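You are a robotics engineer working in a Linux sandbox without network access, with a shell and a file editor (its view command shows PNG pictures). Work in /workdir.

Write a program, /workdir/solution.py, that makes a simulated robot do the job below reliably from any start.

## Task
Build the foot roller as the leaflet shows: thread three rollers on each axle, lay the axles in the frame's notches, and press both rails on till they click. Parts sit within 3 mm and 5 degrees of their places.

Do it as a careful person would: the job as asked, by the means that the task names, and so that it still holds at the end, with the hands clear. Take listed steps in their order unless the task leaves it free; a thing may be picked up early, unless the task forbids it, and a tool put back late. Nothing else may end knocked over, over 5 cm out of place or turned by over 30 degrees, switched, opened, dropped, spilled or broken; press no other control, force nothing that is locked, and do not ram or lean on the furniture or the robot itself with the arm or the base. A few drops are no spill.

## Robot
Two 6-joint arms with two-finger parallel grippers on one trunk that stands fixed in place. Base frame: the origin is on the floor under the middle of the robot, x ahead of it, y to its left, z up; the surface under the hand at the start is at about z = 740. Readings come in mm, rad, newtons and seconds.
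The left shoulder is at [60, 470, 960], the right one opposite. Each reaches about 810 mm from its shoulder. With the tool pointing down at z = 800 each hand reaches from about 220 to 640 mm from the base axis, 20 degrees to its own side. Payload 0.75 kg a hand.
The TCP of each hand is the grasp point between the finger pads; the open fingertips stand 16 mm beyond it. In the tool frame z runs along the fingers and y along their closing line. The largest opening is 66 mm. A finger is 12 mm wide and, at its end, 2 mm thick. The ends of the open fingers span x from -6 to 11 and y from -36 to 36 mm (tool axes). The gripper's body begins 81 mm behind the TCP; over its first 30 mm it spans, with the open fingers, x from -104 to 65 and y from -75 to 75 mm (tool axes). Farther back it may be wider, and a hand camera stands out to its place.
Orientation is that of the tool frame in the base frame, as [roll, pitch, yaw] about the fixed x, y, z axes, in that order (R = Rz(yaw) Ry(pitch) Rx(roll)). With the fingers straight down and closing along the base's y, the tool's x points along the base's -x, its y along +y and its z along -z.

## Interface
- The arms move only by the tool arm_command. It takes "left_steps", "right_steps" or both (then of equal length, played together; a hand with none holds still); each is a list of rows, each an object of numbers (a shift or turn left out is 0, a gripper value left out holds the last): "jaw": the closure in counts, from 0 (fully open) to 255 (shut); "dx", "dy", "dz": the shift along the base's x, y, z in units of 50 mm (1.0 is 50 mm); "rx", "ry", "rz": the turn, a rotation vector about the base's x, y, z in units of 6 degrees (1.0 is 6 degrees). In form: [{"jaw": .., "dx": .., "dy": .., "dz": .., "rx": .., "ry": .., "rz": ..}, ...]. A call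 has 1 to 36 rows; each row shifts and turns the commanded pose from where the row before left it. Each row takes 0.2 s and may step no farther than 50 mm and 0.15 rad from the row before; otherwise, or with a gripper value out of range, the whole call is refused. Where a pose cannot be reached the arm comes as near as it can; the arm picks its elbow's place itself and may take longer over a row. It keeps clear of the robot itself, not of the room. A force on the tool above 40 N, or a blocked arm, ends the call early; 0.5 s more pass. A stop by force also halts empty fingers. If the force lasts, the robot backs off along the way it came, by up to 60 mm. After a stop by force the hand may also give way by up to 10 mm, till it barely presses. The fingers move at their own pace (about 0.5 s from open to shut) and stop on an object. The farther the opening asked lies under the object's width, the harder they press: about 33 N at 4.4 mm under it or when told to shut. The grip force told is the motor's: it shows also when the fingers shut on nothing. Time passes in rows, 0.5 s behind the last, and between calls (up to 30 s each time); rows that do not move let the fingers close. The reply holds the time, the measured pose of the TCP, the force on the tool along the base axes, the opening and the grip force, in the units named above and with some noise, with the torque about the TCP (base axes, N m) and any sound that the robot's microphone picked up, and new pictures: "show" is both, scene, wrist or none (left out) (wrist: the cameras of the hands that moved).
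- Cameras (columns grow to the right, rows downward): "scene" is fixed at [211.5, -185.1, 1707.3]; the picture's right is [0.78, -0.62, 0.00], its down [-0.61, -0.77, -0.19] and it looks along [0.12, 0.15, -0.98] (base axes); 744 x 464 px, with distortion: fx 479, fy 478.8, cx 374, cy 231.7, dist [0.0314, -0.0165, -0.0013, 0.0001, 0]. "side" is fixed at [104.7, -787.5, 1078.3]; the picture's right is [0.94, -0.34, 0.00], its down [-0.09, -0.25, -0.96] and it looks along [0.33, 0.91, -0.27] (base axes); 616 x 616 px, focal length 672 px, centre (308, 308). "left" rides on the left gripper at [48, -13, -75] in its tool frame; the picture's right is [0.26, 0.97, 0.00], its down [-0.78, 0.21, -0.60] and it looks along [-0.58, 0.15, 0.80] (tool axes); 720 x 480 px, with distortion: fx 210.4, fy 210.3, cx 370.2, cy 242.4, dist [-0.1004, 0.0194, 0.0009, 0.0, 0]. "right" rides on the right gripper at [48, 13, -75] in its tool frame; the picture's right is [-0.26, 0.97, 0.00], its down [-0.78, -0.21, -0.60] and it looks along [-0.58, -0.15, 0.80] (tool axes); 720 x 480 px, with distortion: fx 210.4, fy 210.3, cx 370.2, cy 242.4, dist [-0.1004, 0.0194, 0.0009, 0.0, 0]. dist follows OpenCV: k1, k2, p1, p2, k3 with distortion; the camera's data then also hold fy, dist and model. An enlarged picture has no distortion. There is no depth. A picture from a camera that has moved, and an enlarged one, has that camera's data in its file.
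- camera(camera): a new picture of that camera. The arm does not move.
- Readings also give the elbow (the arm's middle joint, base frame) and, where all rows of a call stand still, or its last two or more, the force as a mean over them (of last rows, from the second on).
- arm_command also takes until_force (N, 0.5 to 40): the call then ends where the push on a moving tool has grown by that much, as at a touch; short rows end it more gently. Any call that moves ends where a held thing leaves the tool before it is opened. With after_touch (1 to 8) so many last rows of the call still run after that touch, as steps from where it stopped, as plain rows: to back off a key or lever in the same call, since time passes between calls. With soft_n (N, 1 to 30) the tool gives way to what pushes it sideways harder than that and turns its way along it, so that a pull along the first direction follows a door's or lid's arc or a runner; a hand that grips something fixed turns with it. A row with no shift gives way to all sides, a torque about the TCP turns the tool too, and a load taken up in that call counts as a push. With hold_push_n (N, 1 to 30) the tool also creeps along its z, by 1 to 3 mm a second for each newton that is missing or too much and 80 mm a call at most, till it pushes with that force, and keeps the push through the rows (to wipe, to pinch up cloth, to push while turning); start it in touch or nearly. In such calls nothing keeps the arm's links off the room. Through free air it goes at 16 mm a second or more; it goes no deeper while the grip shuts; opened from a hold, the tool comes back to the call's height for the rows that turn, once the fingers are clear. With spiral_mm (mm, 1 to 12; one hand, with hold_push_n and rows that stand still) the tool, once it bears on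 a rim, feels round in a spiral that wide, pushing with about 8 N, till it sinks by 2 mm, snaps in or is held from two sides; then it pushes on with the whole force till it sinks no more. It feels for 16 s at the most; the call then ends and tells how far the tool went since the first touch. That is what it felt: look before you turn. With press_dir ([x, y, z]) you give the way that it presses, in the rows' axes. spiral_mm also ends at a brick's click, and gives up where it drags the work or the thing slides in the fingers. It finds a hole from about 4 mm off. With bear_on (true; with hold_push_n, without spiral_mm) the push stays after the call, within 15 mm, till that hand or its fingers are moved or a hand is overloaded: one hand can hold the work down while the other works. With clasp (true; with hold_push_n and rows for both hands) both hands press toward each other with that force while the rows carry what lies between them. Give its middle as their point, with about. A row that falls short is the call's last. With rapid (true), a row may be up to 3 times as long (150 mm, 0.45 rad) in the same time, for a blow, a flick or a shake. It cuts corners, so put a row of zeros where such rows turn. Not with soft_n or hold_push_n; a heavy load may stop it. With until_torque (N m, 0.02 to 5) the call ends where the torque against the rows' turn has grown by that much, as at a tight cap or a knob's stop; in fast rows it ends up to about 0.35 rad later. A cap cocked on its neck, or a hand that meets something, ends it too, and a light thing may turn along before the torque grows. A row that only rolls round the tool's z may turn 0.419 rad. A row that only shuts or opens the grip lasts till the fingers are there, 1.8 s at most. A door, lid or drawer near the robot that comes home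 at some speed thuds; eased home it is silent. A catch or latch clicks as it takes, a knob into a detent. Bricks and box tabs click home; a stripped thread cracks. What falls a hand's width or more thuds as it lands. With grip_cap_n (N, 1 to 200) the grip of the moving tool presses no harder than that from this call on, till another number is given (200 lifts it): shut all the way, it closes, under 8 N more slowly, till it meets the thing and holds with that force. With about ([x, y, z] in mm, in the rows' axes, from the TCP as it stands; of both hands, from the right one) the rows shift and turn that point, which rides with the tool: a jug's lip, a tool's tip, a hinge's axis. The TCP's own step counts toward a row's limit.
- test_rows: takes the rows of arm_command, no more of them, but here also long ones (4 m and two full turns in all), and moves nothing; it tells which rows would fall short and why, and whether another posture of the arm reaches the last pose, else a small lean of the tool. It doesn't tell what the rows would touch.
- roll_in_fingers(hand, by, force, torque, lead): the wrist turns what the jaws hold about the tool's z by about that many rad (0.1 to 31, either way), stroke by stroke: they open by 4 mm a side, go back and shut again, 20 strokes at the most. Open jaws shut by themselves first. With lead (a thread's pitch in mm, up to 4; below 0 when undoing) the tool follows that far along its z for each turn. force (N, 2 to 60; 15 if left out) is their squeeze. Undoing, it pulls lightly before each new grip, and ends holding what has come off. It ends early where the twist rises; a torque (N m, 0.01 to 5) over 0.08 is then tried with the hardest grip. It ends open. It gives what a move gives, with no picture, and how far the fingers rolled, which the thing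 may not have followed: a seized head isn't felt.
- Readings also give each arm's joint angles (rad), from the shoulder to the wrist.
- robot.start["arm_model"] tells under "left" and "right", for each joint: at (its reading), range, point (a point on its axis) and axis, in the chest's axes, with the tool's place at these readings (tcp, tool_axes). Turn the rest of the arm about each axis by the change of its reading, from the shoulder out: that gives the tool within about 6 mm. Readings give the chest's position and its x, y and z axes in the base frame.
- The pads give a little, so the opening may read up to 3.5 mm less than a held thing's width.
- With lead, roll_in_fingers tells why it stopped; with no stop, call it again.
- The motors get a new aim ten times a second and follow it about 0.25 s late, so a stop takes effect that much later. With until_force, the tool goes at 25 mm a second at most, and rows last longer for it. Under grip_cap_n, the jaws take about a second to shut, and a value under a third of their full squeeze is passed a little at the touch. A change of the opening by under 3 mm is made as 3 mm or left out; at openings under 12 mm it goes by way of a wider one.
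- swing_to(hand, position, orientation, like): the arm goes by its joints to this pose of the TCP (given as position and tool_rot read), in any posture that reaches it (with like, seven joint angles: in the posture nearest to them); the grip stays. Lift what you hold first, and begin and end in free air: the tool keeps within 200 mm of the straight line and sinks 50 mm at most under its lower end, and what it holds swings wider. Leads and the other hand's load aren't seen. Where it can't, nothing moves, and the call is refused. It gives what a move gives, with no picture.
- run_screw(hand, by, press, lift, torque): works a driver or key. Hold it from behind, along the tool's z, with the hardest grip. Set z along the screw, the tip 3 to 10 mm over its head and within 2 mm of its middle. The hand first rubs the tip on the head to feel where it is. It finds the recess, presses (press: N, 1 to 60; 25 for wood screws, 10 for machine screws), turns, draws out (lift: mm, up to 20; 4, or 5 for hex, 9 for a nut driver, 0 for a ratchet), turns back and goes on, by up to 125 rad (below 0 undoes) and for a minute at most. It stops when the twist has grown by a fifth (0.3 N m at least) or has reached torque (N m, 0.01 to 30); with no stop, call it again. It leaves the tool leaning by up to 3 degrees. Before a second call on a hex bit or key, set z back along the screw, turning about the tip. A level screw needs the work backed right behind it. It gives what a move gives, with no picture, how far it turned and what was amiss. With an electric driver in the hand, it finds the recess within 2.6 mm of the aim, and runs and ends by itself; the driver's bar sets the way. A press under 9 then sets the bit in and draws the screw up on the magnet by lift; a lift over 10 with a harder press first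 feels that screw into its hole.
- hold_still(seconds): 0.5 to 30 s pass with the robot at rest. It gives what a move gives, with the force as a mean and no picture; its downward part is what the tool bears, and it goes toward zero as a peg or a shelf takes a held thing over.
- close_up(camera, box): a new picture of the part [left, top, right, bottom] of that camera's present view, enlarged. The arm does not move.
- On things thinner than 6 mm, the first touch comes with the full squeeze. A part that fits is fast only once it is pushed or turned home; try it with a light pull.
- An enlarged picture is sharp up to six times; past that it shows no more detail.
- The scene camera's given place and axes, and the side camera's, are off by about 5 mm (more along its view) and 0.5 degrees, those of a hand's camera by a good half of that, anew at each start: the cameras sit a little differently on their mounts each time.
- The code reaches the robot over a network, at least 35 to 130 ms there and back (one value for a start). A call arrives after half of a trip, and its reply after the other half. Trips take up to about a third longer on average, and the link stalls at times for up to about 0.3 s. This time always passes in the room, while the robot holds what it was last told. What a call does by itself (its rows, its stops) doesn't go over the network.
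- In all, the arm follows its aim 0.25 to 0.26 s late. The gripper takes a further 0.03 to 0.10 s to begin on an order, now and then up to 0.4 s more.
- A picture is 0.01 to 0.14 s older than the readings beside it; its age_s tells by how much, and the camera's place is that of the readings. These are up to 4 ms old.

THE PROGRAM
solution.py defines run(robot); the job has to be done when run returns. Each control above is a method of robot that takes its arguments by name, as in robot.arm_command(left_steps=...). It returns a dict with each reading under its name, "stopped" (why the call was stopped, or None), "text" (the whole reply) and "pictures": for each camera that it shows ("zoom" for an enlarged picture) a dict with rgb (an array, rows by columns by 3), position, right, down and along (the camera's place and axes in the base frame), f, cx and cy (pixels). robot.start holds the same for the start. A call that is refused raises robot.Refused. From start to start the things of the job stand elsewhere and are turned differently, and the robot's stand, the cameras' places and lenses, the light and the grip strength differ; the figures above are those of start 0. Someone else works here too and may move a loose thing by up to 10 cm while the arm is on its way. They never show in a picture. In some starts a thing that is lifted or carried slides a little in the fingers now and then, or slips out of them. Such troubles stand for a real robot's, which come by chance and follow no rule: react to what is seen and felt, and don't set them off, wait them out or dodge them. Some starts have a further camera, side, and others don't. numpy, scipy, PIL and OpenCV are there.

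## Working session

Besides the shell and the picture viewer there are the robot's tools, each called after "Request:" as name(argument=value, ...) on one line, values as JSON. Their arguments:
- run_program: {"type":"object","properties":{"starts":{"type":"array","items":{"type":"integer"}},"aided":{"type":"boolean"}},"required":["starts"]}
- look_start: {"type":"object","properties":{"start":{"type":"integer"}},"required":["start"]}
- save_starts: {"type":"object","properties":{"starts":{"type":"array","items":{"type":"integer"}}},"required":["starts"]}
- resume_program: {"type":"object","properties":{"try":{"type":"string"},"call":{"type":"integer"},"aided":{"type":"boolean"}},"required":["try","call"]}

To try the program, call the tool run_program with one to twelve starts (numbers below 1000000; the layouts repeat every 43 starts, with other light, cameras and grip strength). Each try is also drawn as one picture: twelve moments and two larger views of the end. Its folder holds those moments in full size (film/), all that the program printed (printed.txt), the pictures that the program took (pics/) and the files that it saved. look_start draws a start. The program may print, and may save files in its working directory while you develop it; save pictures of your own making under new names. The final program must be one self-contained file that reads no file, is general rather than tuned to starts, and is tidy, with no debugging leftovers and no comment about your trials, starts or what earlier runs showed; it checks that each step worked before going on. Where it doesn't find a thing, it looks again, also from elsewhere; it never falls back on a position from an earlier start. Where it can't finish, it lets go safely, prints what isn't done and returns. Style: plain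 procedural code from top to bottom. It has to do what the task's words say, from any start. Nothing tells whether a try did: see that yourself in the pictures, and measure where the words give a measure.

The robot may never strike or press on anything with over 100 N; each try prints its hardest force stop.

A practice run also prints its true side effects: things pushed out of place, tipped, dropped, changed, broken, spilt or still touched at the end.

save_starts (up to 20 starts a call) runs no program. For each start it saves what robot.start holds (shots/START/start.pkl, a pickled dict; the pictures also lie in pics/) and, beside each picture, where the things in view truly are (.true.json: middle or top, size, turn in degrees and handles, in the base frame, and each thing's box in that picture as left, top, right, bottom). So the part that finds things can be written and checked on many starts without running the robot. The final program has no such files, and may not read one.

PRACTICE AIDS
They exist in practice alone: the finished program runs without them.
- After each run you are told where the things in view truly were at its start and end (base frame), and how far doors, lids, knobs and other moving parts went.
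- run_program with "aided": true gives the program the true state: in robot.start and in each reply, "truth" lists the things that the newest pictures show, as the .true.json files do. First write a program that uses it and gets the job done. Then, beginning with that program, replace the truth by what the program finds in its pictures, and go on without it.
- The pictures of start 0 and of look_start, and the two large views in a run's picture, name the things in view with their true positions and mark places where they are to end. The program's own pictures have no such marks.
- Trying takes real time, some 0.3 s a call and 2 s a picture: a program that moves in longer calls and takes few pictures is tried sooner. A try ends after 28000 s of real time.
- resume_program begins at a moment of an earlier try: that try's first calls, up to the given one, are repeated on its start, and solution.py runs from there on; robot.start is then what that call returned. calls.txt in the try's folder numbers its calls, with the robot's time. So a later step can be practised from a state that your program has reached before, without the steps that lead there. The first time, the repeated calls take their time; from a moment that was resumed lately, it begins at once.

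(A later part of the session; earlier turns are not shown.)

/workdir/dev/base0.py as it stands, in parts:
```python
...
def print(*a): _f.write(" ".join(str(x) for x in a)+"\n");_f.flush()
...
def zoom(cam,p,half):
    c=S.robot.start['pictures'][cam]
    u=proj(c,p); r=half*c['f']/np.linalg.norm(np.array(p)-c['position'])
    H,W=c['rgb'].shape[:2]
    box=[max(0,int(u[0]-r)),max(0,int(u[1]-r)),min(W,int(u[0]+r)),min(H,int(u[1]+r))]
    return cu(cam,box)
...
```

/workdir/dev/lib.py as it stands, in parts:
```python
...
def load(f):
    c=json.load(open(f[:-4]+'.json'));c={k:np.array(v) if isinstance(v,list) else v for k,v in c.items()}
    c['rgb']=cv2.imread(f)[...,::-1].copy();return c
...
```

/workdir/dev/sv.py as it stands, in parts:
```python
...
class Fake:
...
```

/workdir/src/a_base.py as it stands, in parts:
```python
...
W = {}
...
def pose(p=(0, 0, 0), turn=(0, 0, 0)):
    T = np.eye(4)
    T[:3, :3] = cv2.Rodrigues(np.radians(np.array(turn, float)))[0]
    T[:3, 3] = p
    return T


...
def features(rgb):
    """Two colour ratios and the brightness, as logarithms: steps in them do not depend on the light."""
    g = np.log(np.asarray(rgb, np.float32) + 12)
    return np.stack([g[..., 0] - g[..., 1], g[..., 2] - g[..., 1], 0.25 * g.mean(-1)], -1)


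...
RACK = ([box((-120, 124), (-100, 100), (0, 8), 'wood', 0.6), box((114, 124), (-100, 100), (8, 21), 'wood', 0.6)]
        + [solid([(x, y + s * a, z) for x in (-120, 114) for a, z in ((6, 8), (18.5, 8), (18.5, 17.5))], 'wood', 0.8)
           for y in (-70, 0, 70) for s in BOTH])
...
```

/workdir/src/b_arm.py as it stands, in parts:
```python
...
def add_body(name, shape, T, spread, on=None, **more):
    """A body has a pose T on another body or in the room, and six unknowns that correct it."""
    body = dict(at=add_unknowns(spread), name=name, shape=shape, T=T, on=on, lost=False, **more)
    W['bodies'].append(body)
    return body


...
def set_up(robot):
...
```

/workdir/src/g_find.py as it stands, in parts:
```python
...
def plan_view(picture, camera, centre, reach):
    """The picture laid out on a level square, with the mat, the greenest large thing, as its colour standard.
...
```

```bash
cd /workdir && cat src/i_job.py dev/hooks.py dev/x6.py dev/x8.py dev/x9.py dev/sv.py dev/lib.py
```

```text
# ---------------------------------------------------------------- threading

OUTER_ROW, MIDDLE_ROW = ('ribbed', 'knobbly', 'ribbed'), ('knobbly', 'smooth', 'knobbly')
GROOVES, GROOVE_START, GROOVE_END = (-70, 0, 70), -120, 115
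IN_GROOVE = (1.5, 0.2, 0.2, 0.01, 0.2, 0.2)
ON_AXLE = (1, 0.2, 0.2, 0.01, 0.2, 0.2)
FROM_SIDES = (25, -25, 38, -38, 50, -50)
FINGERTIP_PUSH = [(cost, ry(pitch) @ DOWN @ pose((2.9, 0, -9.8))) for pitch, cost in ((-20, 0), (-32, 0.3), (-10, 1), (0, 3))]


def in_groove(x, y):
    return place(W['rack']) @ pose((x, y, ROLLER_HEIGHT))


def along_rack(body):
    return between(W['rack'], body)[0, 3]


def rollers_in(y):
    """The loose rollers in a groove, from its closed end to its open one."""
    found = [roller for roller in W['rollers'] if roller['on'] is W['rack'] and abs(roller['T'][1, 3] - y) < 10]
    return sorted(found, key=along_rack, reverse=True)


def push_along(y, start, end, things):
    """Pushes along a groove with the shut fingertips; tells how far they got."""
    onward = (in_groove(end, y) - in_groove(start, y))[:3, 3]
    options = ways(FINGERTIP_PUSH, [in_groove(start, y)], 0, obstacles(*things), onward=onward)
    if not options:
        raise Trouble('the groove is out of reach')
    hand, tip = options[0]['hand'], options[0]['grip']
    park(other(hand))
    travel(hand, raised(in_groove(start - 8, y) @ tip, 35), gap=0)
    look(hand['camera'])
    move(hand, in_groove(start - 8, y) @ tip, 60)
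    settle(hand, in_groove(start - 8, y) @ tip, 1.2)
    for x in (end - 6, end - 2, end):
        move(hand, in_groove(x, y) @ tip, 50)
        log('  push', x, twist(inv(in_groove(x, y)) @ place(hand) @ inv(tip)))  # DEV
    reached = (inv(place(W['rack'])) @ place(hand) @ inv(tip))[0, 3]
    move(hand, in_groove(reached - 10, y) @ tip, 60, still=0)
    move(hand, raised(place(hand), 45), 100, gap=54)
    return hand, reached


def close_up_row(y, until):
    """Pushes the rollers of a groove together towards its closed end, till the nearest one's face is at until."""
    row = rollers_in(y)
    face = along_rack(row[-1]) - ROLLER_LENGTH / 2
    if face < until - 4:
        hand, face = push_along(y, face, until, row)
        for number, roller in enumerate(reversed(row)):
            put(roller, pose((max(along_rack(roller), face + (number + 0.5) * ROLLER_LENGTH), y, ROLLER_HEIGHT)), IN_GROOVE, W['rack'])
        look(hand['camera'])
        dev_truth(*row)  # DEV


def kept(y, row):
    """Those rollers of a groove that make the far part of a row."""
    found = []
    for roller in rollers_in(y):
        if len(found) < len(row) and roller['name'] == row[len(found)]:
            found.append(roller)
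    return found


def rows_to_build():
    """Which row is to be made in which groove, so that the fewest rollers have to be moved."""
    rows = [OUTER_ROW, OUTER_ROW, MIDDLE_ROW]
    for axle in W['axles']:
        if axle['row']:
            rows.remove(axle['row'])
    free = [y for y in GROOVES if not any(axle['on'] is W['rack'] and abs(axle['T'][1, 3] - y) < 10 for axle in W['axles'])]
    options = [dict(zip(grooves, rows)) for grooves in itertools.permutations(free, len(rows))]
    return max(options, key=lambda option: sum(len(kept(y, row)) for y, row in option.items()))


def move_roller(y, spares):
    """Puts one of the spare rollers into a groove, in front of those that are there."""
    if rollers_in(y):
        close_up_row(y, GROOVE_START + ROLLER_LENGTH + 9)
    x = min([GROOVE_END - 30] + [along_rack(roller) - ROLLER_LENGTH - 7 for roller in rollers_in(y)])
    holds, plans = grips([(0, 0)], 8), []
    for roller in spares:
        shapes = obstacles(roller)
        takes = ways(holds, [level(place(roller))], 54, shapes)
        puts = ways(holds, [in_groove(x, y), in_groove(x, y) @ rz(180)], 54, shapes)
        plans.append(dict(route(takes, puts, ROLLER_WIDTH, FROM_SIDES), roller=roller))
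    plan = cheapest(plans)[0]
    hand = fetch(plan['roller'], plan)
    side = inv(in_groove(x, y)) @ plan['put']['spot']
    lower(hand, lambda: in_groove(x, y) @ side, [12], watched=False)
    move(hand, in_hand(hand, raised(in_groove(x, y) @ side, 0.5)), 60)
    put(plan['roller'], pose((x, y, ROLLER_HEIGHT)), IN_GROOVE, W['rack'])
    let_go(hand, 54)
    look(hand['camera'])
    dev_truth(plan['roller'])  # DEV


def sort_rollers():
    """Lines the rollers up in the rack's grooves in the rows of the leaflet."""
    while True:
        rows = rows_to_build()
        staying = [roller for y, row in rows.items() for roller in kept(y, row)]
        short = [y for y, row in rows.items() if len(kept(y, row)) < len(row)]
        if not short:
            return rows
        y = min(short, key=lambda y: len(rollers_in(y)))
        kind = rows[y][len(kept(y, rows[y]))]
        move_roller(y, [roller for roller in W['rollers'] if roller['name'] == kind and not any(roller is r for r in staying)
                        and (roller['on'] is None or roller['on'] is W['rack'])])


def thread(y):
    """Runs a bare axle through the row of rollers in a groove and pushes it on till both ends stand out alike."""
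    row = rollers_in(y)
    face = GROOVE_END - len(row) * ROLLER_LENGTH
    close_up_row(y, face)
    start, plans = face - 88, []
    tails = [(-28, 0)]
    onward = (in_groove(105, y) - in_groove(0, y))[:3, 3]
    puts = ways(grips(tails, 7, pitches=(0, 12, -12, -24)), [in_groove(start, y)], 24, obstacles(*row), onward=onward)
    axle = min((axle for axle in W['axles'] if not axle['row']), key=lambda axle: np.linalg.norm(between(W['rack'], axle)[:3, 3]))
    lying = level(place(axle))
    takes = ways(grips([(20, 0), (0, 0)], 7) + grips(tails, 7, pitches=(0, 12, -12, -24)), [lying, lying @ rz(180)], 26, obstacles(axle), (0, 15, -15))
    hand = fetch(axle, route(takes, puts, axle['width'], FROM_SIDES))
    lower(hand, lambda: in_groove(start, y), [0])
    end = face - 15 - inv(between(hand, axle))[0, 3]
    for x in np.linspace(start, end, 7)[1:]:
        move(hand, in_hand(hand, in_groove(x, y)), 50)
        log('  x %.0f' % x, twist(inv(in_groove(x, y)) @ place(axle)), hand['force'])  # DEV
    put(axle, pose((along_rack(axle), y, ROLLER_HEIGHT)), (3, 0.3, 0.3, 0.01, 0.2, 0.2), W['rack'])
    let_go(hand, 24)
    look(hand['camera'])
    dev_truth(axle, *row)  # DEV
    hand, tail = push_along(y, along_rack(axle) - 80, face - 11, row + [axle])
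    put(axle, pose((tail + 80, y, ROLLER_HEIGHT)), IN_GROOVE, W['rack'])
    look(hand['camera'])
    dev_truth(axle, *row)  # DEV
    for roller in row:
        put(roller, pose((along_rack(roller) - along_rack(axle), 0, 0)), ON_AXLE, axle)
    axle.update(row=tuple(roller['name'] for roller in row), width=ROLLER_WIDTH, load=0.16)


# ---------------------------------------------------------------- laying the axles

NOTCH_PITCH, NOTCH_HEIGHT = 55, 39


def in_notch(x):
    return place(W['frame']) @ pose((x, 0, NOTCH_HEIGHT)) @ rz(90)


def lay(axle, x):
    """Carries an axle with its rollers to a pair of notches, holding it by a roller."""
    shapes = obstacles(axle)
    takes = ways(grips([(0, 0), (-ROLLER_LENGTH, 1), (ROLLER_LENGTH, 1)], 8), [level(place(axle))], 54, shapes)
    puts = ways(grips([(0, 0)], 8), [in_notch(x), in_notch(x) @ rz(180)], 48, shapes, (0, 12, -12, 24, -24, 36, -36))
    plan = route(takes, puts, ROLLER_WIDTH, FROM_SIDES)
    side = inv(in_notch(x)) @ plan['put']['spot']
    hand = fetch(axle, plan)
    lower(hand, lambda: in_notch(x) @ side, [30, 13])
    dev_truth(*[r for r in W['rollers'] if r['on'] is axle], W['frame'])  # DEV
    move(hand, in_hand(hand, in_notch(x) @ side), 40)
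    log('  down', twist(inv(in_notch(x) @ side) @ place(axle)))  # DEV
    dev_truth(axle)  # DEV
    put(axle, inv(place(W['frame'])) @ in_notch(x) @ side, (2, 1, 2, 0.01, 1.5, 0.5), W['frame'])
    let_go(hand, 48)
    loosen(W['frame'], (1, 1, 0, 0, 0, 0.5))
    look(hand['camera'])
    dev_truth(axle, *[r for r in W['rollers'] if r['on'] is axle], W['frame'])  # DEV


def lay_axles():
    rack = place(W['rack'])[:3, 3]
    hand = min(W['hands'], key=lambda hand: np.linalg.norm(hand['shoulder'] - rack))
    notches = sorted((-NOTCH_PITCH, NOTCH_PITCH), key=lambda x: -np.linalg.norm(in_notch(x)[:3, 3] - hand['shoulder']))
    for x, row in ((notches[0], OUTER_ROW), (0, MIDDLE_ROW), (notches[1], OUTER_ROW)):
        lay(next(axle for axle in W['axles'] if axle['row'] == row and axle['on'] is not W['frame']), x)


# ---------------------------------------------------------------- fitting the rails

WALL_MIDDLE, WALL_HEIGHT, RAIL_HEIGHT = 79, 44, 14
RAIL_GRIPS = grips([(27.5, 0), (-27.5, 0), (85, 1.5), (-85, 1.5)], 8, RAIL_HEIGHT)


def on_wall(side):
    return place(W['frame']) @ pose((0, side * WALL_MIDDLE, WALL_HEIGHT))


def rail_plan(rail, side):
    shapes = obstacles(rail)
    takes = ways(RAIL_GRIPS, [place(rail)], 34, shapes)
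    puts = ways(RAIL_GRIPS, [on_wall(side), on_wall(side) @ rz(180)], 25, shapes)
    return dict(route(takes, puts, rail['width'], (0,)), rail=rail, side=side)


def set_rail(plan):
    """Carries a rail to a wall of the frame and sets it on the wall's two pins."""
    rail, side = plan['rail'], plan['side']
    hand = fetch(rail, plan)
    turn = inv(on_wall(side)) @ plan['put']['spot']
    lower(hand, lambda: on_wall(side) @ turn, [24, 12])
    for height in (7, 4, 1):
        move(hand, in_hand(hand, raised(on_wall(side) @ turn, height)), 40)
        log('  down', height, twist(inv(on_wall(side) @ turn) @ place(rail)), hand['force'])  # DEV
    put(rail, between(W['frame'], rail), (1, 1, 3, 1, 1, 0.5), W['frame'])
    rail['side'] = side
    let_go(hand, 25)
    loosen(W['frame'], (1, 1, 0, 0, 0, 0.5))
    look(other(hand)['camera'], place(rail)[:3, 3], 110)
    look(hand['camera'])
    dev_truth(rail, W['frame'])  # DEV


def press(rail, x):
    """Presses on the top of a rail with the shut fingertips."""
    spot = place(rail) @ pose((x, 0, RAIL_HEIGHT))
    tips = [(0, rz(turn) @ ry(pitch) @ DOWN @ pose((-4, 0, -15.8))) for turn in range(0, 360, 30) for pitch in (0, 12, -12, 24, -24, 36, -36)]
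    way = ways(tips, [raised(spot, 4)], 0, obstacles(rail))[0]
    hand = way['hand']
    park(other(hand))
    travel(hand, raised(spot @ way['grip'], 25), gap=0)
    look(hand['camera'])
    move(hand, raised(place(rail) @ pose((x, 0, RAIL_HEIGHT)) @ way['grip'], 5), 60)
    settle(hand, raised(place(rail) @ pose((x, 0, RAIL_HEIGHT)) @ way['grip'], 5), 1.0)
    for force in (8, 15, 22, 30):
        reply = take_readings(W['robot'].arm_command(**{hand['name'] + '_steps': [{}] * 12}, hold_push_n=force, press_dir=[0, 0, -1]))
        log('  press', x, force, (inv(place(rail)) @ place(hand) @ inv(way['grip']))[:3, 3], hand['force'])  # DEV
        dev_truth(rail, W['frame'])  # DEV
    take_readings(W['robot'].arm_command(**{hand['name'] + '_steps': [{'dz': 0.3}] * 5 + [{}]}))
    start_afresh(hand)
    dev_truth(rail, W['frame'])  # DEV


def fit_rails():
    for side in sorted(BOTH, key=lambda side: on_wall(side)[0, 3]):
        plan = cheapest([rail_plan(rail, side) for rail in W['rails'] if rail['on'] is None])[0]
        set_rail(plan)
        for x in (0, 70, -70):
            press(plan['rail'], x)


# ---- dev hooks
import pickle, time, traceback, copy
np.set_printoptions(precision=1, suppress=True, linewidth=200)
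_out = open('out.txt', 'w')
DEV = dict(n=0, calls=0, truth=[], save=True)
def log(*a):
    _out.write('%3d ' % DEV['calls'] + ' '.join(' '.join(str(x).split()) for x in a) + '\n'); _out.flush()
class Spy:
    def __init__(s, robot):
        s.robot = robot; s.start = robot.start; s.Refused = robot.Refused
    def __getattr__(s, k):
        def f(**a):
            r = getattr(s.robot, k)(**a); DEV['calls'] += 1; DEV['truth'] = r.get('truth') or []
            if r.get('stopped'): log('STOP', r['stopped'])
            if r.get('heard'): log('HEARD', r['heard'])
            return r
        return f
def dev_before(picture, camera):
    DEV['snap'] = pickle.dumps(({k: v for k, v in W.items() if k not in ('robot', 'last')}, camera['name']))  if DEV.get('snaps') else None
def dev_after(picture, camera, bodies, shown, matched):
    DEV['n'] += 1
    log('  look', DEV['n'], camera['name'], 'f%d' % picture['f'], ' '.join('%s:%d/%d' % (b['name'][:2], m, s) for b, s, m in zip(bodies, shown, matched) if s > 0))
    if DEV['save'] and shown.sum():
        o, m, e, z = W['last']; s = 1.5
        im = cv2.resize(cv2.convertScaleAbs(picture['rgb'][..., ::-1], alpha=1.3), None, fx=s, fy=s, interpolation=cv2.INTER_CUBIC)
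        for u, h in zip(o['pixels'], m): cv2.circle(im, tuple(int(v) for v in ((u + .5) * s - .5) * 16), 18, (0, 255, 0) if h else (0, 0, 255), -1, cv2.LINE_AA, 4)
        cv2.imwrite('look%03d.jpg' % DEV['n'], im, [1, 88])
    if DEV['snap']: open('look%03d.pkl' % DEV['n'], 'wb').write(pickle.dumps((DEV['snap'], {k: v for k, v in picture.items() if k != 'features'})))
def dev_done(picture, camera): pass
TRUE_NAME = {'frame': 'roller frame', 'rail': 'keeper rail', 'axle': 'roller axle', 'ribbed': 'ribbed roller', 'knobbly': 'knobbly roller', 'smooth': 'smooth roller'}
def dev_truth(*bodies):
    if not DEV['truth']: W['robot'].camera(camera='scene')
    for b in bodies:
        T = place(b); p = apply(T, (0, 0, {'frame': 26, 'rail': 7}.get(b['name'], 0)))
        c = [t for t in DEV['truth'] if t['name'] == TRUE_NAME[b['name']]]
        if c:
            t = min(c, key=lambda t: np.linalg.norm(t['centre'] - p))
            log('  TRUE', b['name'], t['centre'], t['yaw'], t['tilt'], 'est-true', p - t['centre'], 'hd %.1f pitch %.1f' % (heading(T), np.degrees(np.arcsin(T[2, 0]))))
        else: log('  TRUE', b['name'], 'not in view', p)
def survey_from_truth():
    T = list({(t['name'], tuple(t['centre'])): t for c in ('scene', 'left', 'right') for t in W['robot'].camera(camera=c)['truth']}.values())
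    get = lambda n: [t for t in T if t['name'] == n]
    flat = (1, 1, .3, .1, .1, .5)
    f = get('roller frame')[0]; W['frame'] = add_body('frame', FRAME, pose(f['centre'][:2] + [TABLE], (0, 0, f['yaw'])), flat)
    sm = get('smooth roller')[0]['centre']; o = np.array([sm[0] - 508, sm[1] - 225, 0])
    W['rack'] = add_body('rack', RACK, pose(o + [430, 155, TABLE]), (.3, .3, .2, .05, .05, .1))
    W['stand'] = add_body('stand', STAND, pose(o + [420, -270, TABLE]), flat)
    W['rails'] = [add_body('rail', RAIL, pose(t['centre'][:2] + [TABLE], (0, 0, t['yaw'])), flat, width=16, load=.03) for t in get('keeper rail')]
    W['axles'] = [add_body('axle', AXLE, pose(t['centre']), (1, 1, .5, .01, .2, .3), row=None, width=8, load=.06) for t in get('roller axle')]
    W['rollers'] = [add_body(t['name'].split()[0], ROLLERS[t['name'].split()[0]], inv(place(W['rack'])) @ pose(t['centre']), (1, .2, .2, .01, .2, .2), W['rack'], width=40, load=.03) for t in T if t['name'].endswith(' roller')]
def dev_plan(thing, plan):
    d = lambda w, T: str(w['hand']['name']) + str(attitude(w['hand'], T @ w['grip']).round()) + ' off %.0f' % (w['grip'] @ [4, 0, 8, 1])[0]
    log('PLAN', thing['name'], 'cost %.1f' % plan['cost'], 'take', d(plan['take'], plan['take']['spot']), 'put', d(plan['put'], plan['put']['spot']), *(('give', d(plan['take'], plan['given']), d(plan['put'], plan['taken'])) if 'given' in plan else ()))
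def calibrate():
    for hand in W['hands']:
        p = place(W['rack'] if hand['name'] == 'left' else W['stand'])[:3, 3] * .65 + .35 * place(W['frame'])[:3, 3]
        b = bearing(hand, p)
        for back, z, turn, lean, pitch in ((60, 220, 0, 0, -10), (60, 150, 50, 0, 0), (90, 150, -50, 15, -15), (80, 130, 0, -20, -10)):
            T = pose(p + (0, 0, z)) @ rz(b) @ pose((-back, 0, 0)) @ ry(pitch) @ rx(lean) @ rz(turn) @ DOWN
            for k in range(20):
                if strain(hand, T) < np.inf: break
                T = pose(apply(rz(b), (-15, 0, 0))) @ T
            move(hand, T); look(hand['camera'])
        log('errors', np.degrees(W['x'][hand['errors']][:6]), 1e3 * W['x'][hand['errors']][6:10], W['x'][hand['errors']][10:], W['x'][hand['camera']['at']])
        park(hand)
def run(robot):
    try: main(Spy(robot))
    except Exception: log(traceback.format_exc()); print(traceback.format_exc()[-300:])
    pickle.dump(DEV['drives'], open('drives.pkl', 'wb'))
def dev_held(reply):
    for h in W['hands']:
        b = h['held']
        if b is not None and b['on'] is h and reply.get('truth'):
            T = place(b); p = apply(T, (0, 0, {'frame': 26, 'rail': 7}.get(b['name'], 0)))
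            c = [t for t in reply['truth'] if t['name'] == TRUE_NAME[b['name']]]
            if c:
                t = min(c, key=lambda t: np.linalg.norm(t['centre'] - p))
                log('    HELD', b['name'], 't %.0f' % reply['time'], apply(inv(place(h)), t['centre']), 'tilt', t['tilt'], 'est-true', p - t['centre'], 'pitch %.1f' % np.degrees(np.arcsin(T[2, 0])), 'gap', h['gap'])
DEV['drives'] = []
def dev_drive(hand, path, T, way, rows):
    DEV['drives'].append(dict(n=DEV['calls'] + 1, hand=hand['name'], q0=hand['q'], aim0=inverse_linkage(hand, hand['aim']), path=np.array(path), aim=inverse_linkage(hand, T), way=way, rows=rows, load=hand['load'], tau=weight_torques(hand, path[-1])))
def dev_driven(hand):
    DEV['drives'][-1].update(q=hand['q'], force=hand['force'])

def dev_ckpt(name):
    log('CKPT', name)
    pickle.dump(({k: v for k, v in W.items() if k not in ('robot', 'last')}, DEV['calls'], DEV['n']), open('ck_%s_%d.pkl' % (name, DEV['calls']), 'wb'))
def dev_resume(robot, path):
    w, DEV['calls'], DEV['n'] = pickle.load(open(path, 'rb')); W.clear(); W.update(w, robot=robot)
def main(robot):
    set_up(robot); L, R = W['hands']
    park(L); park(R); survey_from_truth(); calibrate()
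    look(W['scene'], place(W['rack'])[:3, 3], 150); look(W['scene'], place(W['frame'])[:3, 3], 150)
    dev_ckpt('cal')
    rows = sort_rollers(); dev_ckpt('sorted')
    for y in rows: thread(y)
    dev_ckpt('threaded')
    lay_axles(); dev_ckpt('laid')
    fit_rails()
    park(L); park(R)
import re
def rows_to(T0, Ts):
    rows = []
    for T in Ts:
        step = np.r_[(T - T0)[:3, 3] / 50, twist(T @ inv(T0))[3:] / 6]
        rows.append(dict(zip(('dx', 'dy', 'dz', 'rx', 'ry', 'rz'), step.tolist()))); T0 = T
    return rows
def main(robot):
    set_up(robot); L, R = W['hands']
    park(L); park(R)
    for k in range(3):
        for box in ([0, 0, 744, 464],): robot.camera(camera=('scene', 'left', 'right')[k])
    T0 = R['aim']
    for y in (-200, -400):
      for turn, lean, pitch, z in ((90, 0, 0, 762), (90, 0, 0, 770), (90, 0, 0, 780), (90, 10, 0, 762), (90, 20, 0, 762), (90, 10, 20, 762), (90, 10, -20, 762), (90, 0, 20, 762), (90, 0, -20, 762), (0, 0, 0, 762)):
        Ts = [tool_pose(np.array([300, y, 900, turn, lean, pitch]))] + [tool_pose(np.array([x, y, z, turn, lean, pitch])) for x in range(300, 130, -5)]
        r = robot.test_rows(right_steps=rows_to(T0, Ts))
        m = re.search(r'row (\d+): ([^;]*)', r['text'])
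        mine = [x for x, T in zip(range(300, 130, -5), Ts[1:]) if (apply(T, OPEN_GRIPPER)[:, ::2] < TRUNK).all(1).any()]
        log(y, turn, lean, pitch, z, m and (310 - 5 * int(m.group(1)), m.group(2)[:30]), 'mine', mine[:1])
    survey_from_truth(); calibrate()
    frame = W['frame']
    holds = grips([(0, 0), (27.5, 0), (-27.5, 0)], 14, WALL_HEIGHT)
    side = min(BOTH, key=lambda s: on_wall(s)[0, 3])
    spot = place(frame) @ pose((0, side * 79, 0))
    way = ways(holds, [spot], 40, obstacles(frame))[0]; hand = way['hand']
    travel(hand, backed(spot @ way['grip'], 60), gap=40); look(hand['camera'])
    spot = place(frame) @ pose((0, side * 79, 0))
    move(hand, spot @ way['grip'], 60); settle(hand, spot @ way['grip']); set_gap(hand, 0); log('gap', hand['gap'])
    dev_truth(frame)
    put(frame, between(hand, frame), (1, 1, 1, .5, .5, .5), hand)
    for d in (-20, -20, -22):
        move(hand, pose((d, 0, 0)) @ place(hand), 40); log(hand['force']); dev_truth(frame)
    put(frame, place(frame), (2, 2, 1, .5, .5, 1))
    let_go(hand, 40); park(hand); robot.camera(camera='scene'); dev_truth(frame)
import re
def rows_to(T0, Ts):
    rows = []
    for T in Ts:
        step = np.r_[(T - T0)[:3, 3] / 50, twist(T @ inv(T0))[3:] / 6]
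        rows.append(dict(zip(('dx', 'dy', 'dz', 'rx', 'ry', 'rz'), step.tolist()))); T0 = T
    return rows
def main(robot):
    dev_resume(robot, '/workdir/runs/024_start1/ck_threaded_402.pkl'); L, R = W['hands']
    park(R); set_gap(R, 26)
    rack = place(W['rack'])[:3, 3]
    notches = sorted((-NOTCH_PITCH, NOTCH_PITCH), key=lambda x: -np.linalg.norm(in_notch(x)[:3, 3] - L['shoulder']))
    for x, row, offs, poffs in ((notches[0], OUTER_ROW, [(-34, 0), (34, 0)], [(0, 0)]), (0, MIDDLE_ROW, [(-46, 0), (46, 0)], [(0, 0)]), (notches[1], OUTER_ROW, [(-13, 0), (13, 0)], [(-13, 0), (13, 0)])):
        axle = next(axle for axle in W['axles'] if axle['row'] == row and axle['on'] is not W['frame'])
        shapes = obstacles(axle)
        takes = [w for w in ways(grips(offs, 8), [level(place(axle))], 54, shapes) if w['hand'] is L]
        puts = [w for w in ways(grips(poffs, 8), [in_notch(x), in_notch(x) @ rz(180)], 48, shapes, (0, 12, -12, 24, -24, 36, -36)) if w['hand'] is R]
        plan = route(takes, puts, ROLLER_WIDTH, FROM_SIDES + (62, -62, 75, -75))
        side = inv(in_notch(x)) @ plan['put']['spot']
        was = axle['T']
        try: hand = fetch(axle, plan)
        except Trouble as e:
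            log('trouble', e)
            put(axle, was, (4, .5, .5, .01, .3, .3), W['rack']); let_go(L, 54); look(L['camera'])
            hand = fetch(axle, plan)
        lower(hand, lambda: in_notch(x) @ side, [30, 13])
        dev_truth(*[r for r in W['rollers'] if r['on'] is axle], W['frame'])  # DEV
        move(hand, in_hand(hand, in_notch(x) @ side), 40)
        log('  down', twist(inv(in_notch(x) @ side) @ place(axle)))  # DEV
        put(axle, inv(place(W['frame'])) @ in_notch(x) @ side, (2, 1, 2, 0.01, 1.5, 0.5), W['frame'])
        let_go(hand, 48)
        look(hand['camera'])
        dev_truth(axle, *[r for r in W['rollers'] if r['on'] is axle], W['frame'])  # DEV
exec(open('dev/lib.py').read())
def dev_after(*a): pass
def dev_search(thing,camera,reach,options):
    if VERB: print('   ',thing['name'],reach,' '.join('%.2f/%.2f'%(o['score'],o['match']) for o in options))
    if options: LAST[id(thing)]=max((o['score']+o['match'],o['score'],o['match']) for o in options)
LAST={}
class Fake:
    def __init__(s,n,pic=None,zooms=()):
        s.start=fake(n).start; s.pic=pic or s.start['pictures']['scene']
    def camera(s,camera): return dict(pictures={'scene':s.pic})
    def close_up(s,camera,box):
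        p=s.pic;H,Wd=p['rgb'].shape[:2];k=Wd/(box[2]-box[0]);f=p['f']*k;cx=(p['cx']-box[0])*k;cy=(p['cy']-box[1])*k
        u,v=np.meshgrid(np.arange(Wd)+.5,np.arange(H)+.5);m=project(p,np.dstack([(u-cx)/f,(v-cy)/f,u*0+1])).astype(np.float32)
        return dict(pictures={'zoom':dict(rgb=cv2.remap(p['rgb'],m,None,cv2.INTER_CUBIC),f=f,cx=cx,cy=cy)})
def find(thing):
    last = place(thing)[:3, 3]
    areas = [(last, 165)] * (thing['name'] in ('axle', *ROLLERS)) + [WORK_AREA]
    return any(search(thing, W['scene'], *area) for area in areas)
def find_lost():
    for t in W['bodies']:
        if t['lost'] and not t.get('tried'): t['tried']=1; find(t)
NAME={'frame': 'roller frame', 'rail': 'keeper rail', 'axle': 'roller axle', 'ribbed': 'ribbed roller', 'knobbly': 'knobbly roller', 'smooth': 'smooth roller'}
def report(n):
    T=truth(n);sm=[t for t in T if t['name']=='smooth roller'][0]['centre'];out=[]
    T+=[dict(name='rack',centre=[sm[0]-78,sm[1]-70,740],yaw=0),dict(name='stand',centre=[sm[0]-88,sm[1]-495,740],yaw=0)]
    off=None
    for b in W['bodies']:
        if b['name'] not in NAME and b['name'] not in('rack','stand'): continue
        if b['lost']: out.append(b['name'][:4]+':LOST');continue
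        P=place(b);t=min((t for t in T if t['name']==NAME.get(b['name'],b['name'])),key=lambda t:np.linalg.norm(t['centre']-P[:3,3]))
        e=(P[:3,3]-t['centre'])[:2]
        if off is None: off=e
        dy=wrapped(heading(P)-t['yaw']-(90 if b['name'] in('axle',*ROLLERS) else 0),180)
        out.append('%s:%.0f%s(%.0f/%.0f)'%(b['name'][:4],np.linalg.norm(e-off),'@%.0f'%dy if abs(dy)>2.5 else '',*(100*np.array(LAST[id(b)][1:]))))
    print(n,' '.join(out))
if __name__=='__main__':
    VERB='-v' in sys.argv
    for a in [a for a in sys.argv[1:] if a!='-v']:
        if ':' in a:
            n,f=a.split(':');r=Fake(int(n),load(f))
        else: n=a;r=Fake(int(n))
        set_up(r)
        if ':' in a:
            for h in W['hands']: h['q']=joints_for(h,pose(h['shoulder']+(215,60*h['sense'],-10))@DOWN)
            set_arms()
        t=time.time();survey();report(int(n));print('%.1fs'%(time.time()-t))
import sys,glob,pickle,json,time,types
for f in sorted(glob.glob('/workdir/src/[a-y]_*.py')): exec(compile(open(f).read(),f,'exec'))
np.set_printoptions(precision=2,suppress=True,linewidth=170)
def load(f):
    c=json.load(open(f[:-4]+'.json'));c={k:np.array(v) if isinstance(v,list) else v for k,v in c.items()}
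    c['rgb']=cv2.imread(f)[...,::-1].copy();return c
def fake(s):
    return types.SimpleNamespace(start=pickle.load(open(f'/workdir/shots/{s}/start.pkl','rb')))
def truth(s):
    return list({(t['name'],tuple(t['centre'])):t for f in glob.glob(f'/workdir/shots/{s}/pics/*.true.json') for t in json.load(open(f))['things']}.values())
def views(run):
    L=pickle.load(open(run+'/log.pkl','rb'));files={}
    for f in sorted(glob.glob(run+'/pics/*.png')):
        if '/000_' not in f:files.setdefault(f.split('_')[-1][:-4],[]).append(f)
    for n,tag,r,pics,cmd in L:
        for k in pics: yield n,tag,k,r,files[k].pop(0)
def overlay(c,s=2):
    o,m,e,z=W['last'];im=cv2.resize(cv2.convertScaleAbs(c['rgb'][...,::-1],alpha=1.3),None,fx=s,fy=s,interpolation=cv2.INTER_CUBIC)
    for u,h in zip(o['pixels'],m):cv2.circle(im,tuple(int(v) for v in ((u+.5)*s-.5)*16),20,(0,255,0) if h else (0,0,255),-1,cv2.LINE_AA,4)
    return im
def ck(path):
    w,_,_=pickle.load(open(path,'rb'));W.clear();W.update(w)
def log(*a): print(*a)
def show(w): return '%s %.1f %s off %.0f elbow %.2f'%(w['hand']['name'],w['cost'],attitude(w['hand'],w['spot']@w['grip']).round(),(w['grip']@[4,0,8,1])[0],joints_for(w['hand'],w['spot']@w['grip'])[2]-w['hand']['crank'])
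```

View /workdir/start0/pics/000_scene.png

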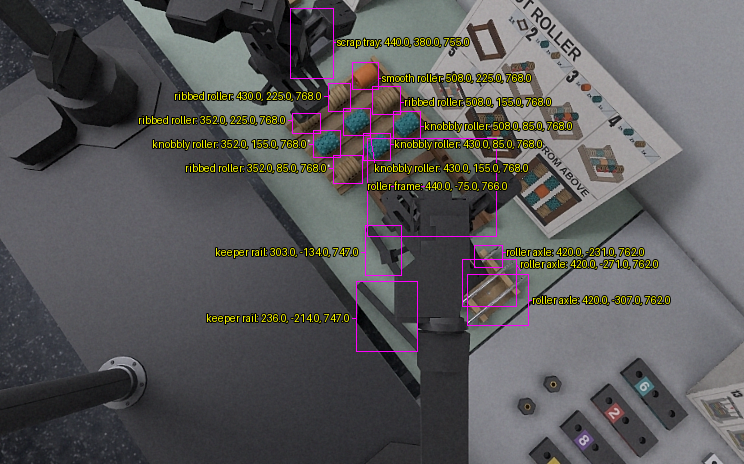

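```bash
cd /workdir && ls runs; ls runs/024_start0 | head -20; ls runs/024_start0/pics | head -80 | tr '\n' ' '; python3 tab.py | head -50
```

```text
004_start2
005_start2
006_start1
006_start3
006_start7
007_start1
008_start0
009_start1
010_start1
011_start1
012_start1
013_start1
013_start4
014_start1
015_start1
016_start1
017_start1
018_start1
019_start1
020_start1
021_start1
022_start1
023_start1
024_start0
024_start1
025_start28
026_start1
027_start1
calls.txt
ck_cal_25.pkl
ck_laid_511.pkl
ck_sorted_171.pkl
ck_threaded_406.pkl
drives.pkl
film
film.png
look001.jpg
look002.jpg
look003.jpg
look004.jpg
look005.jpg
look006.jpg
look007.jpg
look008.jpg
look009.jpg
look010.jpg
look011.jpg
look012.jpg
000_left.json 000_left.png 000_right.json 000_right.png 000_scene.json 000_scene.png 000_side.json 000_side.png 004_scene.json 004_scene.png 005_left.json 005_left.png 006_right.json 006_right.png 008_left.json 008_left.png 011_left.json 011_left.png 013_left.json 013_left.png 016_left.json 016_left.png 020_right.json 020_right.png 022_right.json 022_right.png 025_right.json 025_right.png 027_right.json 027_right.png 030_zoom.json 030_zoom.png 031_zoom.json 031_zoom.png 034_left.json 034_left.png 043_left.json 043_left.png 046_left.json 046_left.png 049_left.json 049_left.png 055_left.json 055_left.png 056_zoom.json 056_zoom.png 058_left.json 058_left.png 059_zoom.json 059_zoom.png 066_left.json 066_left.png 070_left.json 070_left.png 073_left.json 073_left.png 079_left.json 079_left.png 080_zoom.json 080_zoom.png 084_left.json 084_left.png 085_zoom.json 085_zoom.png 092_left.json 092_left.png 097_left.json 097_left.png 107_left.json 107_left.png 111_left.json 111_left.png 116_left.json 116_left.png 125_left.json 125_left.png 126_zoom.json 126_zoom.png 130_left.json 130_left.png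 0 [508,225,768] rkkkkrrrs F [([440,-75],-93)] R [([236,-214],-84),([303,-134],85)] A [420,-231] L []  True [212,-185,1707] 479
1 [508,225,768] rkkkkrrrs F [([465,-80],-90)] R [([286,-113],-99),([349,-174],85)] A [420,-231] L [[689,-50]]  True [407,-95,1727] 451
2 [558,275,768] rkkkkrrrs F [([509,-47],-99)] R [([288,53],-87),([377,-54],-86)] A [470,-181] L [] {'star knob'} True [661,95,1683] 593
3 [458,175,768] rkkkkrrrs F [([399,-149],-90)] R [([251,-390],128),([231,-173],-108)] A [370,-281] L [[625,-129]]  True [-48,-156,1696] 617
4 [558,325,768] rkkkkrrrs F [([501,26],-92)] R [([302,136],-97),([367,14],-78)] A [470,-131] L []  True [213,-122,1692] 490
5 [558,325,768] rkkkkrrrs F [([503,19],-89)] R [([335,-26],95),([384,47],87)] A [470,-131] L []  True [255,-42,1715] 617
6 [558,275,768] rkkkkrrrs F [([522,-44],-91)] R [([292,15],94),([380,-81],-78)] A [470,-181] L []  True [228,-173,1691] 487
7 [558,275,768] rkkkkrrrs F [([500,-43],-90)] R [([316,302],77),([363,-100],85)] A [470,-181] L []  True [637,-160,1708] 510
8 [558,275,768] rkkkkrrrs F [([516,-48],-92)] R [([326,11],-87),([386,-41],-90)] A [470,-181] L []  True [89,-266,2008] 617
9 [608,375,768] rkkkkrrrs F [([561,61],-88)] R [([354,49],-100),([408,0],88)] A [520,-81] L [] {'star knob'} True [518,-8,1722] 506
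10 [558,175,768] rkkkkrrrs F [([521,-116],-90)] R [([366,-129],115),([333,-288],37)] A [470,-281] L []  True [632,-102,1697] 566
11 [508,225,768] rkkkkrrrs F [([465,-80],-90)] R [([263,-219],-113),([375,43],180)] A [420,-231] L []  True [528,228,1661] 520
12 [608,375,768] rkkkkrrrs F [([553,53],-98)] R [([376,-4],108),([359,313],-96)] A [520,-81] L []  True [140,-89,2034] 617
13 [558,275,768] rkkkkrrrs F [([497,-47],-88)] R [([309,-48],-76),([373,-28],-90)] A [470,-181] L []  True [258,-197,1692] 479
14 [608,225,768] rkkkkrrrs F [([556,-72],-91)] R [([351,198],-105),([406,-99],-93)] A [520,-231] L []  True [643,-34,1730] 566
15 [608,225,768] rkkkkrrrs F [([560,-85],-102)] R [([329,-141],99),([403,-120],-95)] A [520,-231] L [] {'cover plate'} True [144,340,1876] 617
16 [508,225,768] rkkkkrrrs F [([455,-96],-100)] R [([277,-144],86),([324,-78],-89)] A [420,-231] L []  True [75,-101,1682] 582
17 [508,225,768] rkkkkrrrs F [([461,-96],-91)] R [([258,136],107),([276,-79],-74)] A [420,-231] L []  True [161,-264,1679] 497
18 [558,275,768] rkkkkrrrs F [([494,-40],-87)] R [([306,110],107),([372,-30],-88)] A [470,-181] L [] {'star knob'} True [221,-165,1692] 489
19 [458,175,768] rkkkkrrrs F [([414,-123],-87)] R [([212,-184],92),([268,-119],-87)] A [370,-281] L [[622,-65]]  True [148,-78,1724] 576
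20 [558,275,768] rkkkkrrrs F [([499,-16],-93)] R [([329,-179],90),([383,-37],-91)] A [470,-181] L [] {'star knob'} True [646,-151,1669] 486
21 [558,275,768] rkkkkrrrs F [([517,-25],-91)] R [([289,190],91),([340,-133],100)] A [470,-181] L []  True [103,-99,1673] 572
22 [558,325,768] rkkkkrrrs F [([518,9],-89)] R [([306,175],-72),([341,-25],-49)] A [470,-131] L [] {'star knob'} True [244,-116,1703] 482
23 [508,225,768] rkkkkrrrs F [([461,-101],2)] R [([237,-37],92),([327,-69],-92)] A [420,-231] L []  True [47,-375,1994] 617
24 [558,275,768] rkkkkrrrs F [([499,-26],-86)] R [([306,16],80),([362,-21],-93)] A [470,-181] L []  True [234,-157,1701] 577
25 [558,225,768] rkkkkrrrs F [([511,-85],-94)] R [([605,-352],-109),([330,-152],76)] A [470,-231] L [] {'cover plate'} True [606,88,2008] 617
26 [508,225,768] rkkkkrrrs F [([465,-80],-90)] R [([255,4],80),([318,-149],-91)] A [420,-231] L [[675,-66]]  True [649,12,1672] 553
27 [558,275,768] rkkkkrrrs F [([522,-38],-91)] R [([286,240],104),([348,-50],60)] A [470,-181] L []  True [241,-127,1721] 617
28 [608,225,768] rkkkkrrrs F [([566,-68],-93)] R [([352,87],-105),([360,-230],101)] A [520,-231] L []  True [265,-274,1670] 472
29 [558,275,768] rkkkkrrrs F [([491,-36],-100)] R [([312,112],110),([387,-291],-9)] A [470,-181] L []  True [236,-54,1723] 617
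30 [558,275,768] rkkkkrrrs F [([531,-33],-93)] R [([306,46],83),([348,-171],53)] A [470,-181] L [] {'star knob'} True [563,52,1714] 476
31 [558,275,768] rkkkkrrrs F [([518,-42],-87)] R [([315,-89],-80),([305,172],97)] A [470,-181] L []  True [112,-94,1676] 588
32 [608,325,768] rkkkkrrrs F [([534,19],-177)] R [([373,-116],-86),([327,-25],91)] A [520,-131] L []  True [224,277,1672] 561
33 [508,225,768] rkkkkrrrs F [([454,-69],-91)] R [([252,-138],-84),([321,-107],-89)] A [420,-231] L []  True [204,-102,1717] 536
34 [558,275,768] rkkkkrrrs F [([475,-38],-101)] R [([331,-66],-91),([270,69],83)] A [470,-181] L []  True [144,-154,1672] 498
35 [558,275,768] rkkkkrrrs F [([509,-36],-90)] R [([315,32],-100),([527,-293],-160)] A [470,-181] L []  True [437,-138,1792] 512
36 [608,375,768] rkkkkrrrs F [([561,75],-89)] R [([358,84],-106),([421,85],-91)] A [520,-81] L []  True [307,-110,1689] 571
37 [608,175,768] rkkkkrrrs F [([565,-96],0)] R [([360,103],106),([402,-125],-101)] A [520,-281] L [] {'pulley wheel'} True [86,292,1868] 521
38 [558,275,768] rkkkkrrrs F [([516,-47],-91)] R [([352,313],90),([350,-33],-92)] A [470,-181] L [] {'star knob'} True [519,-69,1756] 463
39 [558,225,768] rkkkkrrrs F [([525,-91],-90)] R [([302,-16],-82),([376,-75],-73)] A [470,-231] L [] {'star knob'} True [565,-214,1693] 470
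40 [508,225,768] rkkkkrrrs F [([463,-83],-95)] R [([249,-196],-90),([301,-106],-95)] A [420,-231] L [[670,-42]]  True [451,133,1711] 456
41 [558,275,768] rkkkkrrrs F [([504,-44],-177)] R [([326,81],-90),([375,-54],-90)] A [470,-181] L [] {'star knob'} True [238,-223,1682] 571
42 [558,275,768] rkkkkrrrs F [([482,-34],176)] R [([348,-119],-88),([269,111],-94)] A [470,-181] L [] {'star knob'} True [606,49,1704] 565
43 [508,225,768] rkkkkrrrs F [([440,-75],-93)] R [([236,-214],-84),([303,-134],85)] A [420,-231] L []  True [-48,-101,2012] 617
44 [508,225,768] rkkkkrrrs F [([465,-80],-90)] R [([286,-113],-99),([349,-174],85)] A [420,-231] L [] {'star knob'} True [458,11,1723] 512
45 [558,275,768] rkkkkrrrs F [([509,-47],-99)] R [([288,53],-87),([377,-54],-86)] A [470,-181] L []  True [338,-141,1715] 490
```

View /workdir/runs/024_start0/pics/030_zoom.png

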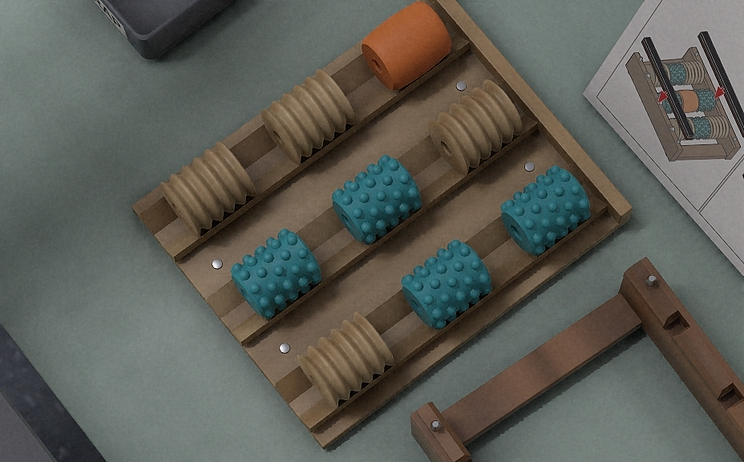

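```bash
cd /workdir && ls runs/024_start1/pics | grep zoom | head -4; ls runs/025_start28/pics | grep zoom | head; ls runs/013_start4/pics | grep zoom | head -4; ls runs/006_start3/pics runs/006_start7/pics | grep zoom | head -20; cat > dev/rb.py <<'E'
exec(open('dev/sv.py').read().split("if __name__")[0])
VERB=True
def gabor(b,turn,pitch,lam):
    t=np.arange(PLAN_SIZE)*pitch
    wave=np.exp(2j*np.pi*(t[None]*np.cos(np.radians(turn))+t[:,None]*np.sin(np.radians(turn)))/lam)*(b-cv2.GaussianBlur(b,(0,0),4/pitch))
    return np.hypot(*(cv2.GaussianBlur(p,(0,0),6/pitch) for p in (wave.real,wave.imag)))
rows=[]
for n,run in ((0,'024_start0'),(1,'024_start1')):
    z=sorted(glob.glob(f'runs/{run}/pics/*zoom.png'))[0]
    r=Fake(n,load(f'runs/{run}/pics/004_scene.png'));set_up(r)
    W['rack']=add_body('rack',RACK,pose((430,155,740)),np.ones(6))
    p=load(z);p['features']=cv2.GaussianBlur(features(p['rgb']),(0,0),.7)
    sh,ex,b=plan_view(p,W['scene'],np.array([430,155,740.]),165)
    pitch=330/439
    ims=[(b-b.mean())*600+128]+[gabor(b,0,pitch,l)*12000 for l in (7.7,9.2,10.5)]
    rows.append(np.hstack(ims))
    print([round(float(i.max())/12000,4) for i in ims[1:]])
cv2.imwrite('/tmp/rb.png',np.clip(np.vstack(rows),0,255).astype(np.uint8))
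E
python3 dev/rb.py
```

```text
030_zoom.json
030_zoom.png
031_zoom.json
031_zoom.png
002_zoom.json
002_zoom.png
003_zoom.json
003_zoom.png
004_zoom.json
004_zoom.png
005_zoom.json
005_zoom.png
006_zoom.json
006_zoom.png
002_zoom.json
002_zoom.png
003_zoom.json
003_zoom.png
004_zoom.json
004_zoom.png
005_zoom.json
005_zoom.png
006_zoom.json
006_zoom.png
[0.0217, 0.0315, 0.0353]
[0.0243, 0.0288, 0.0286]
```

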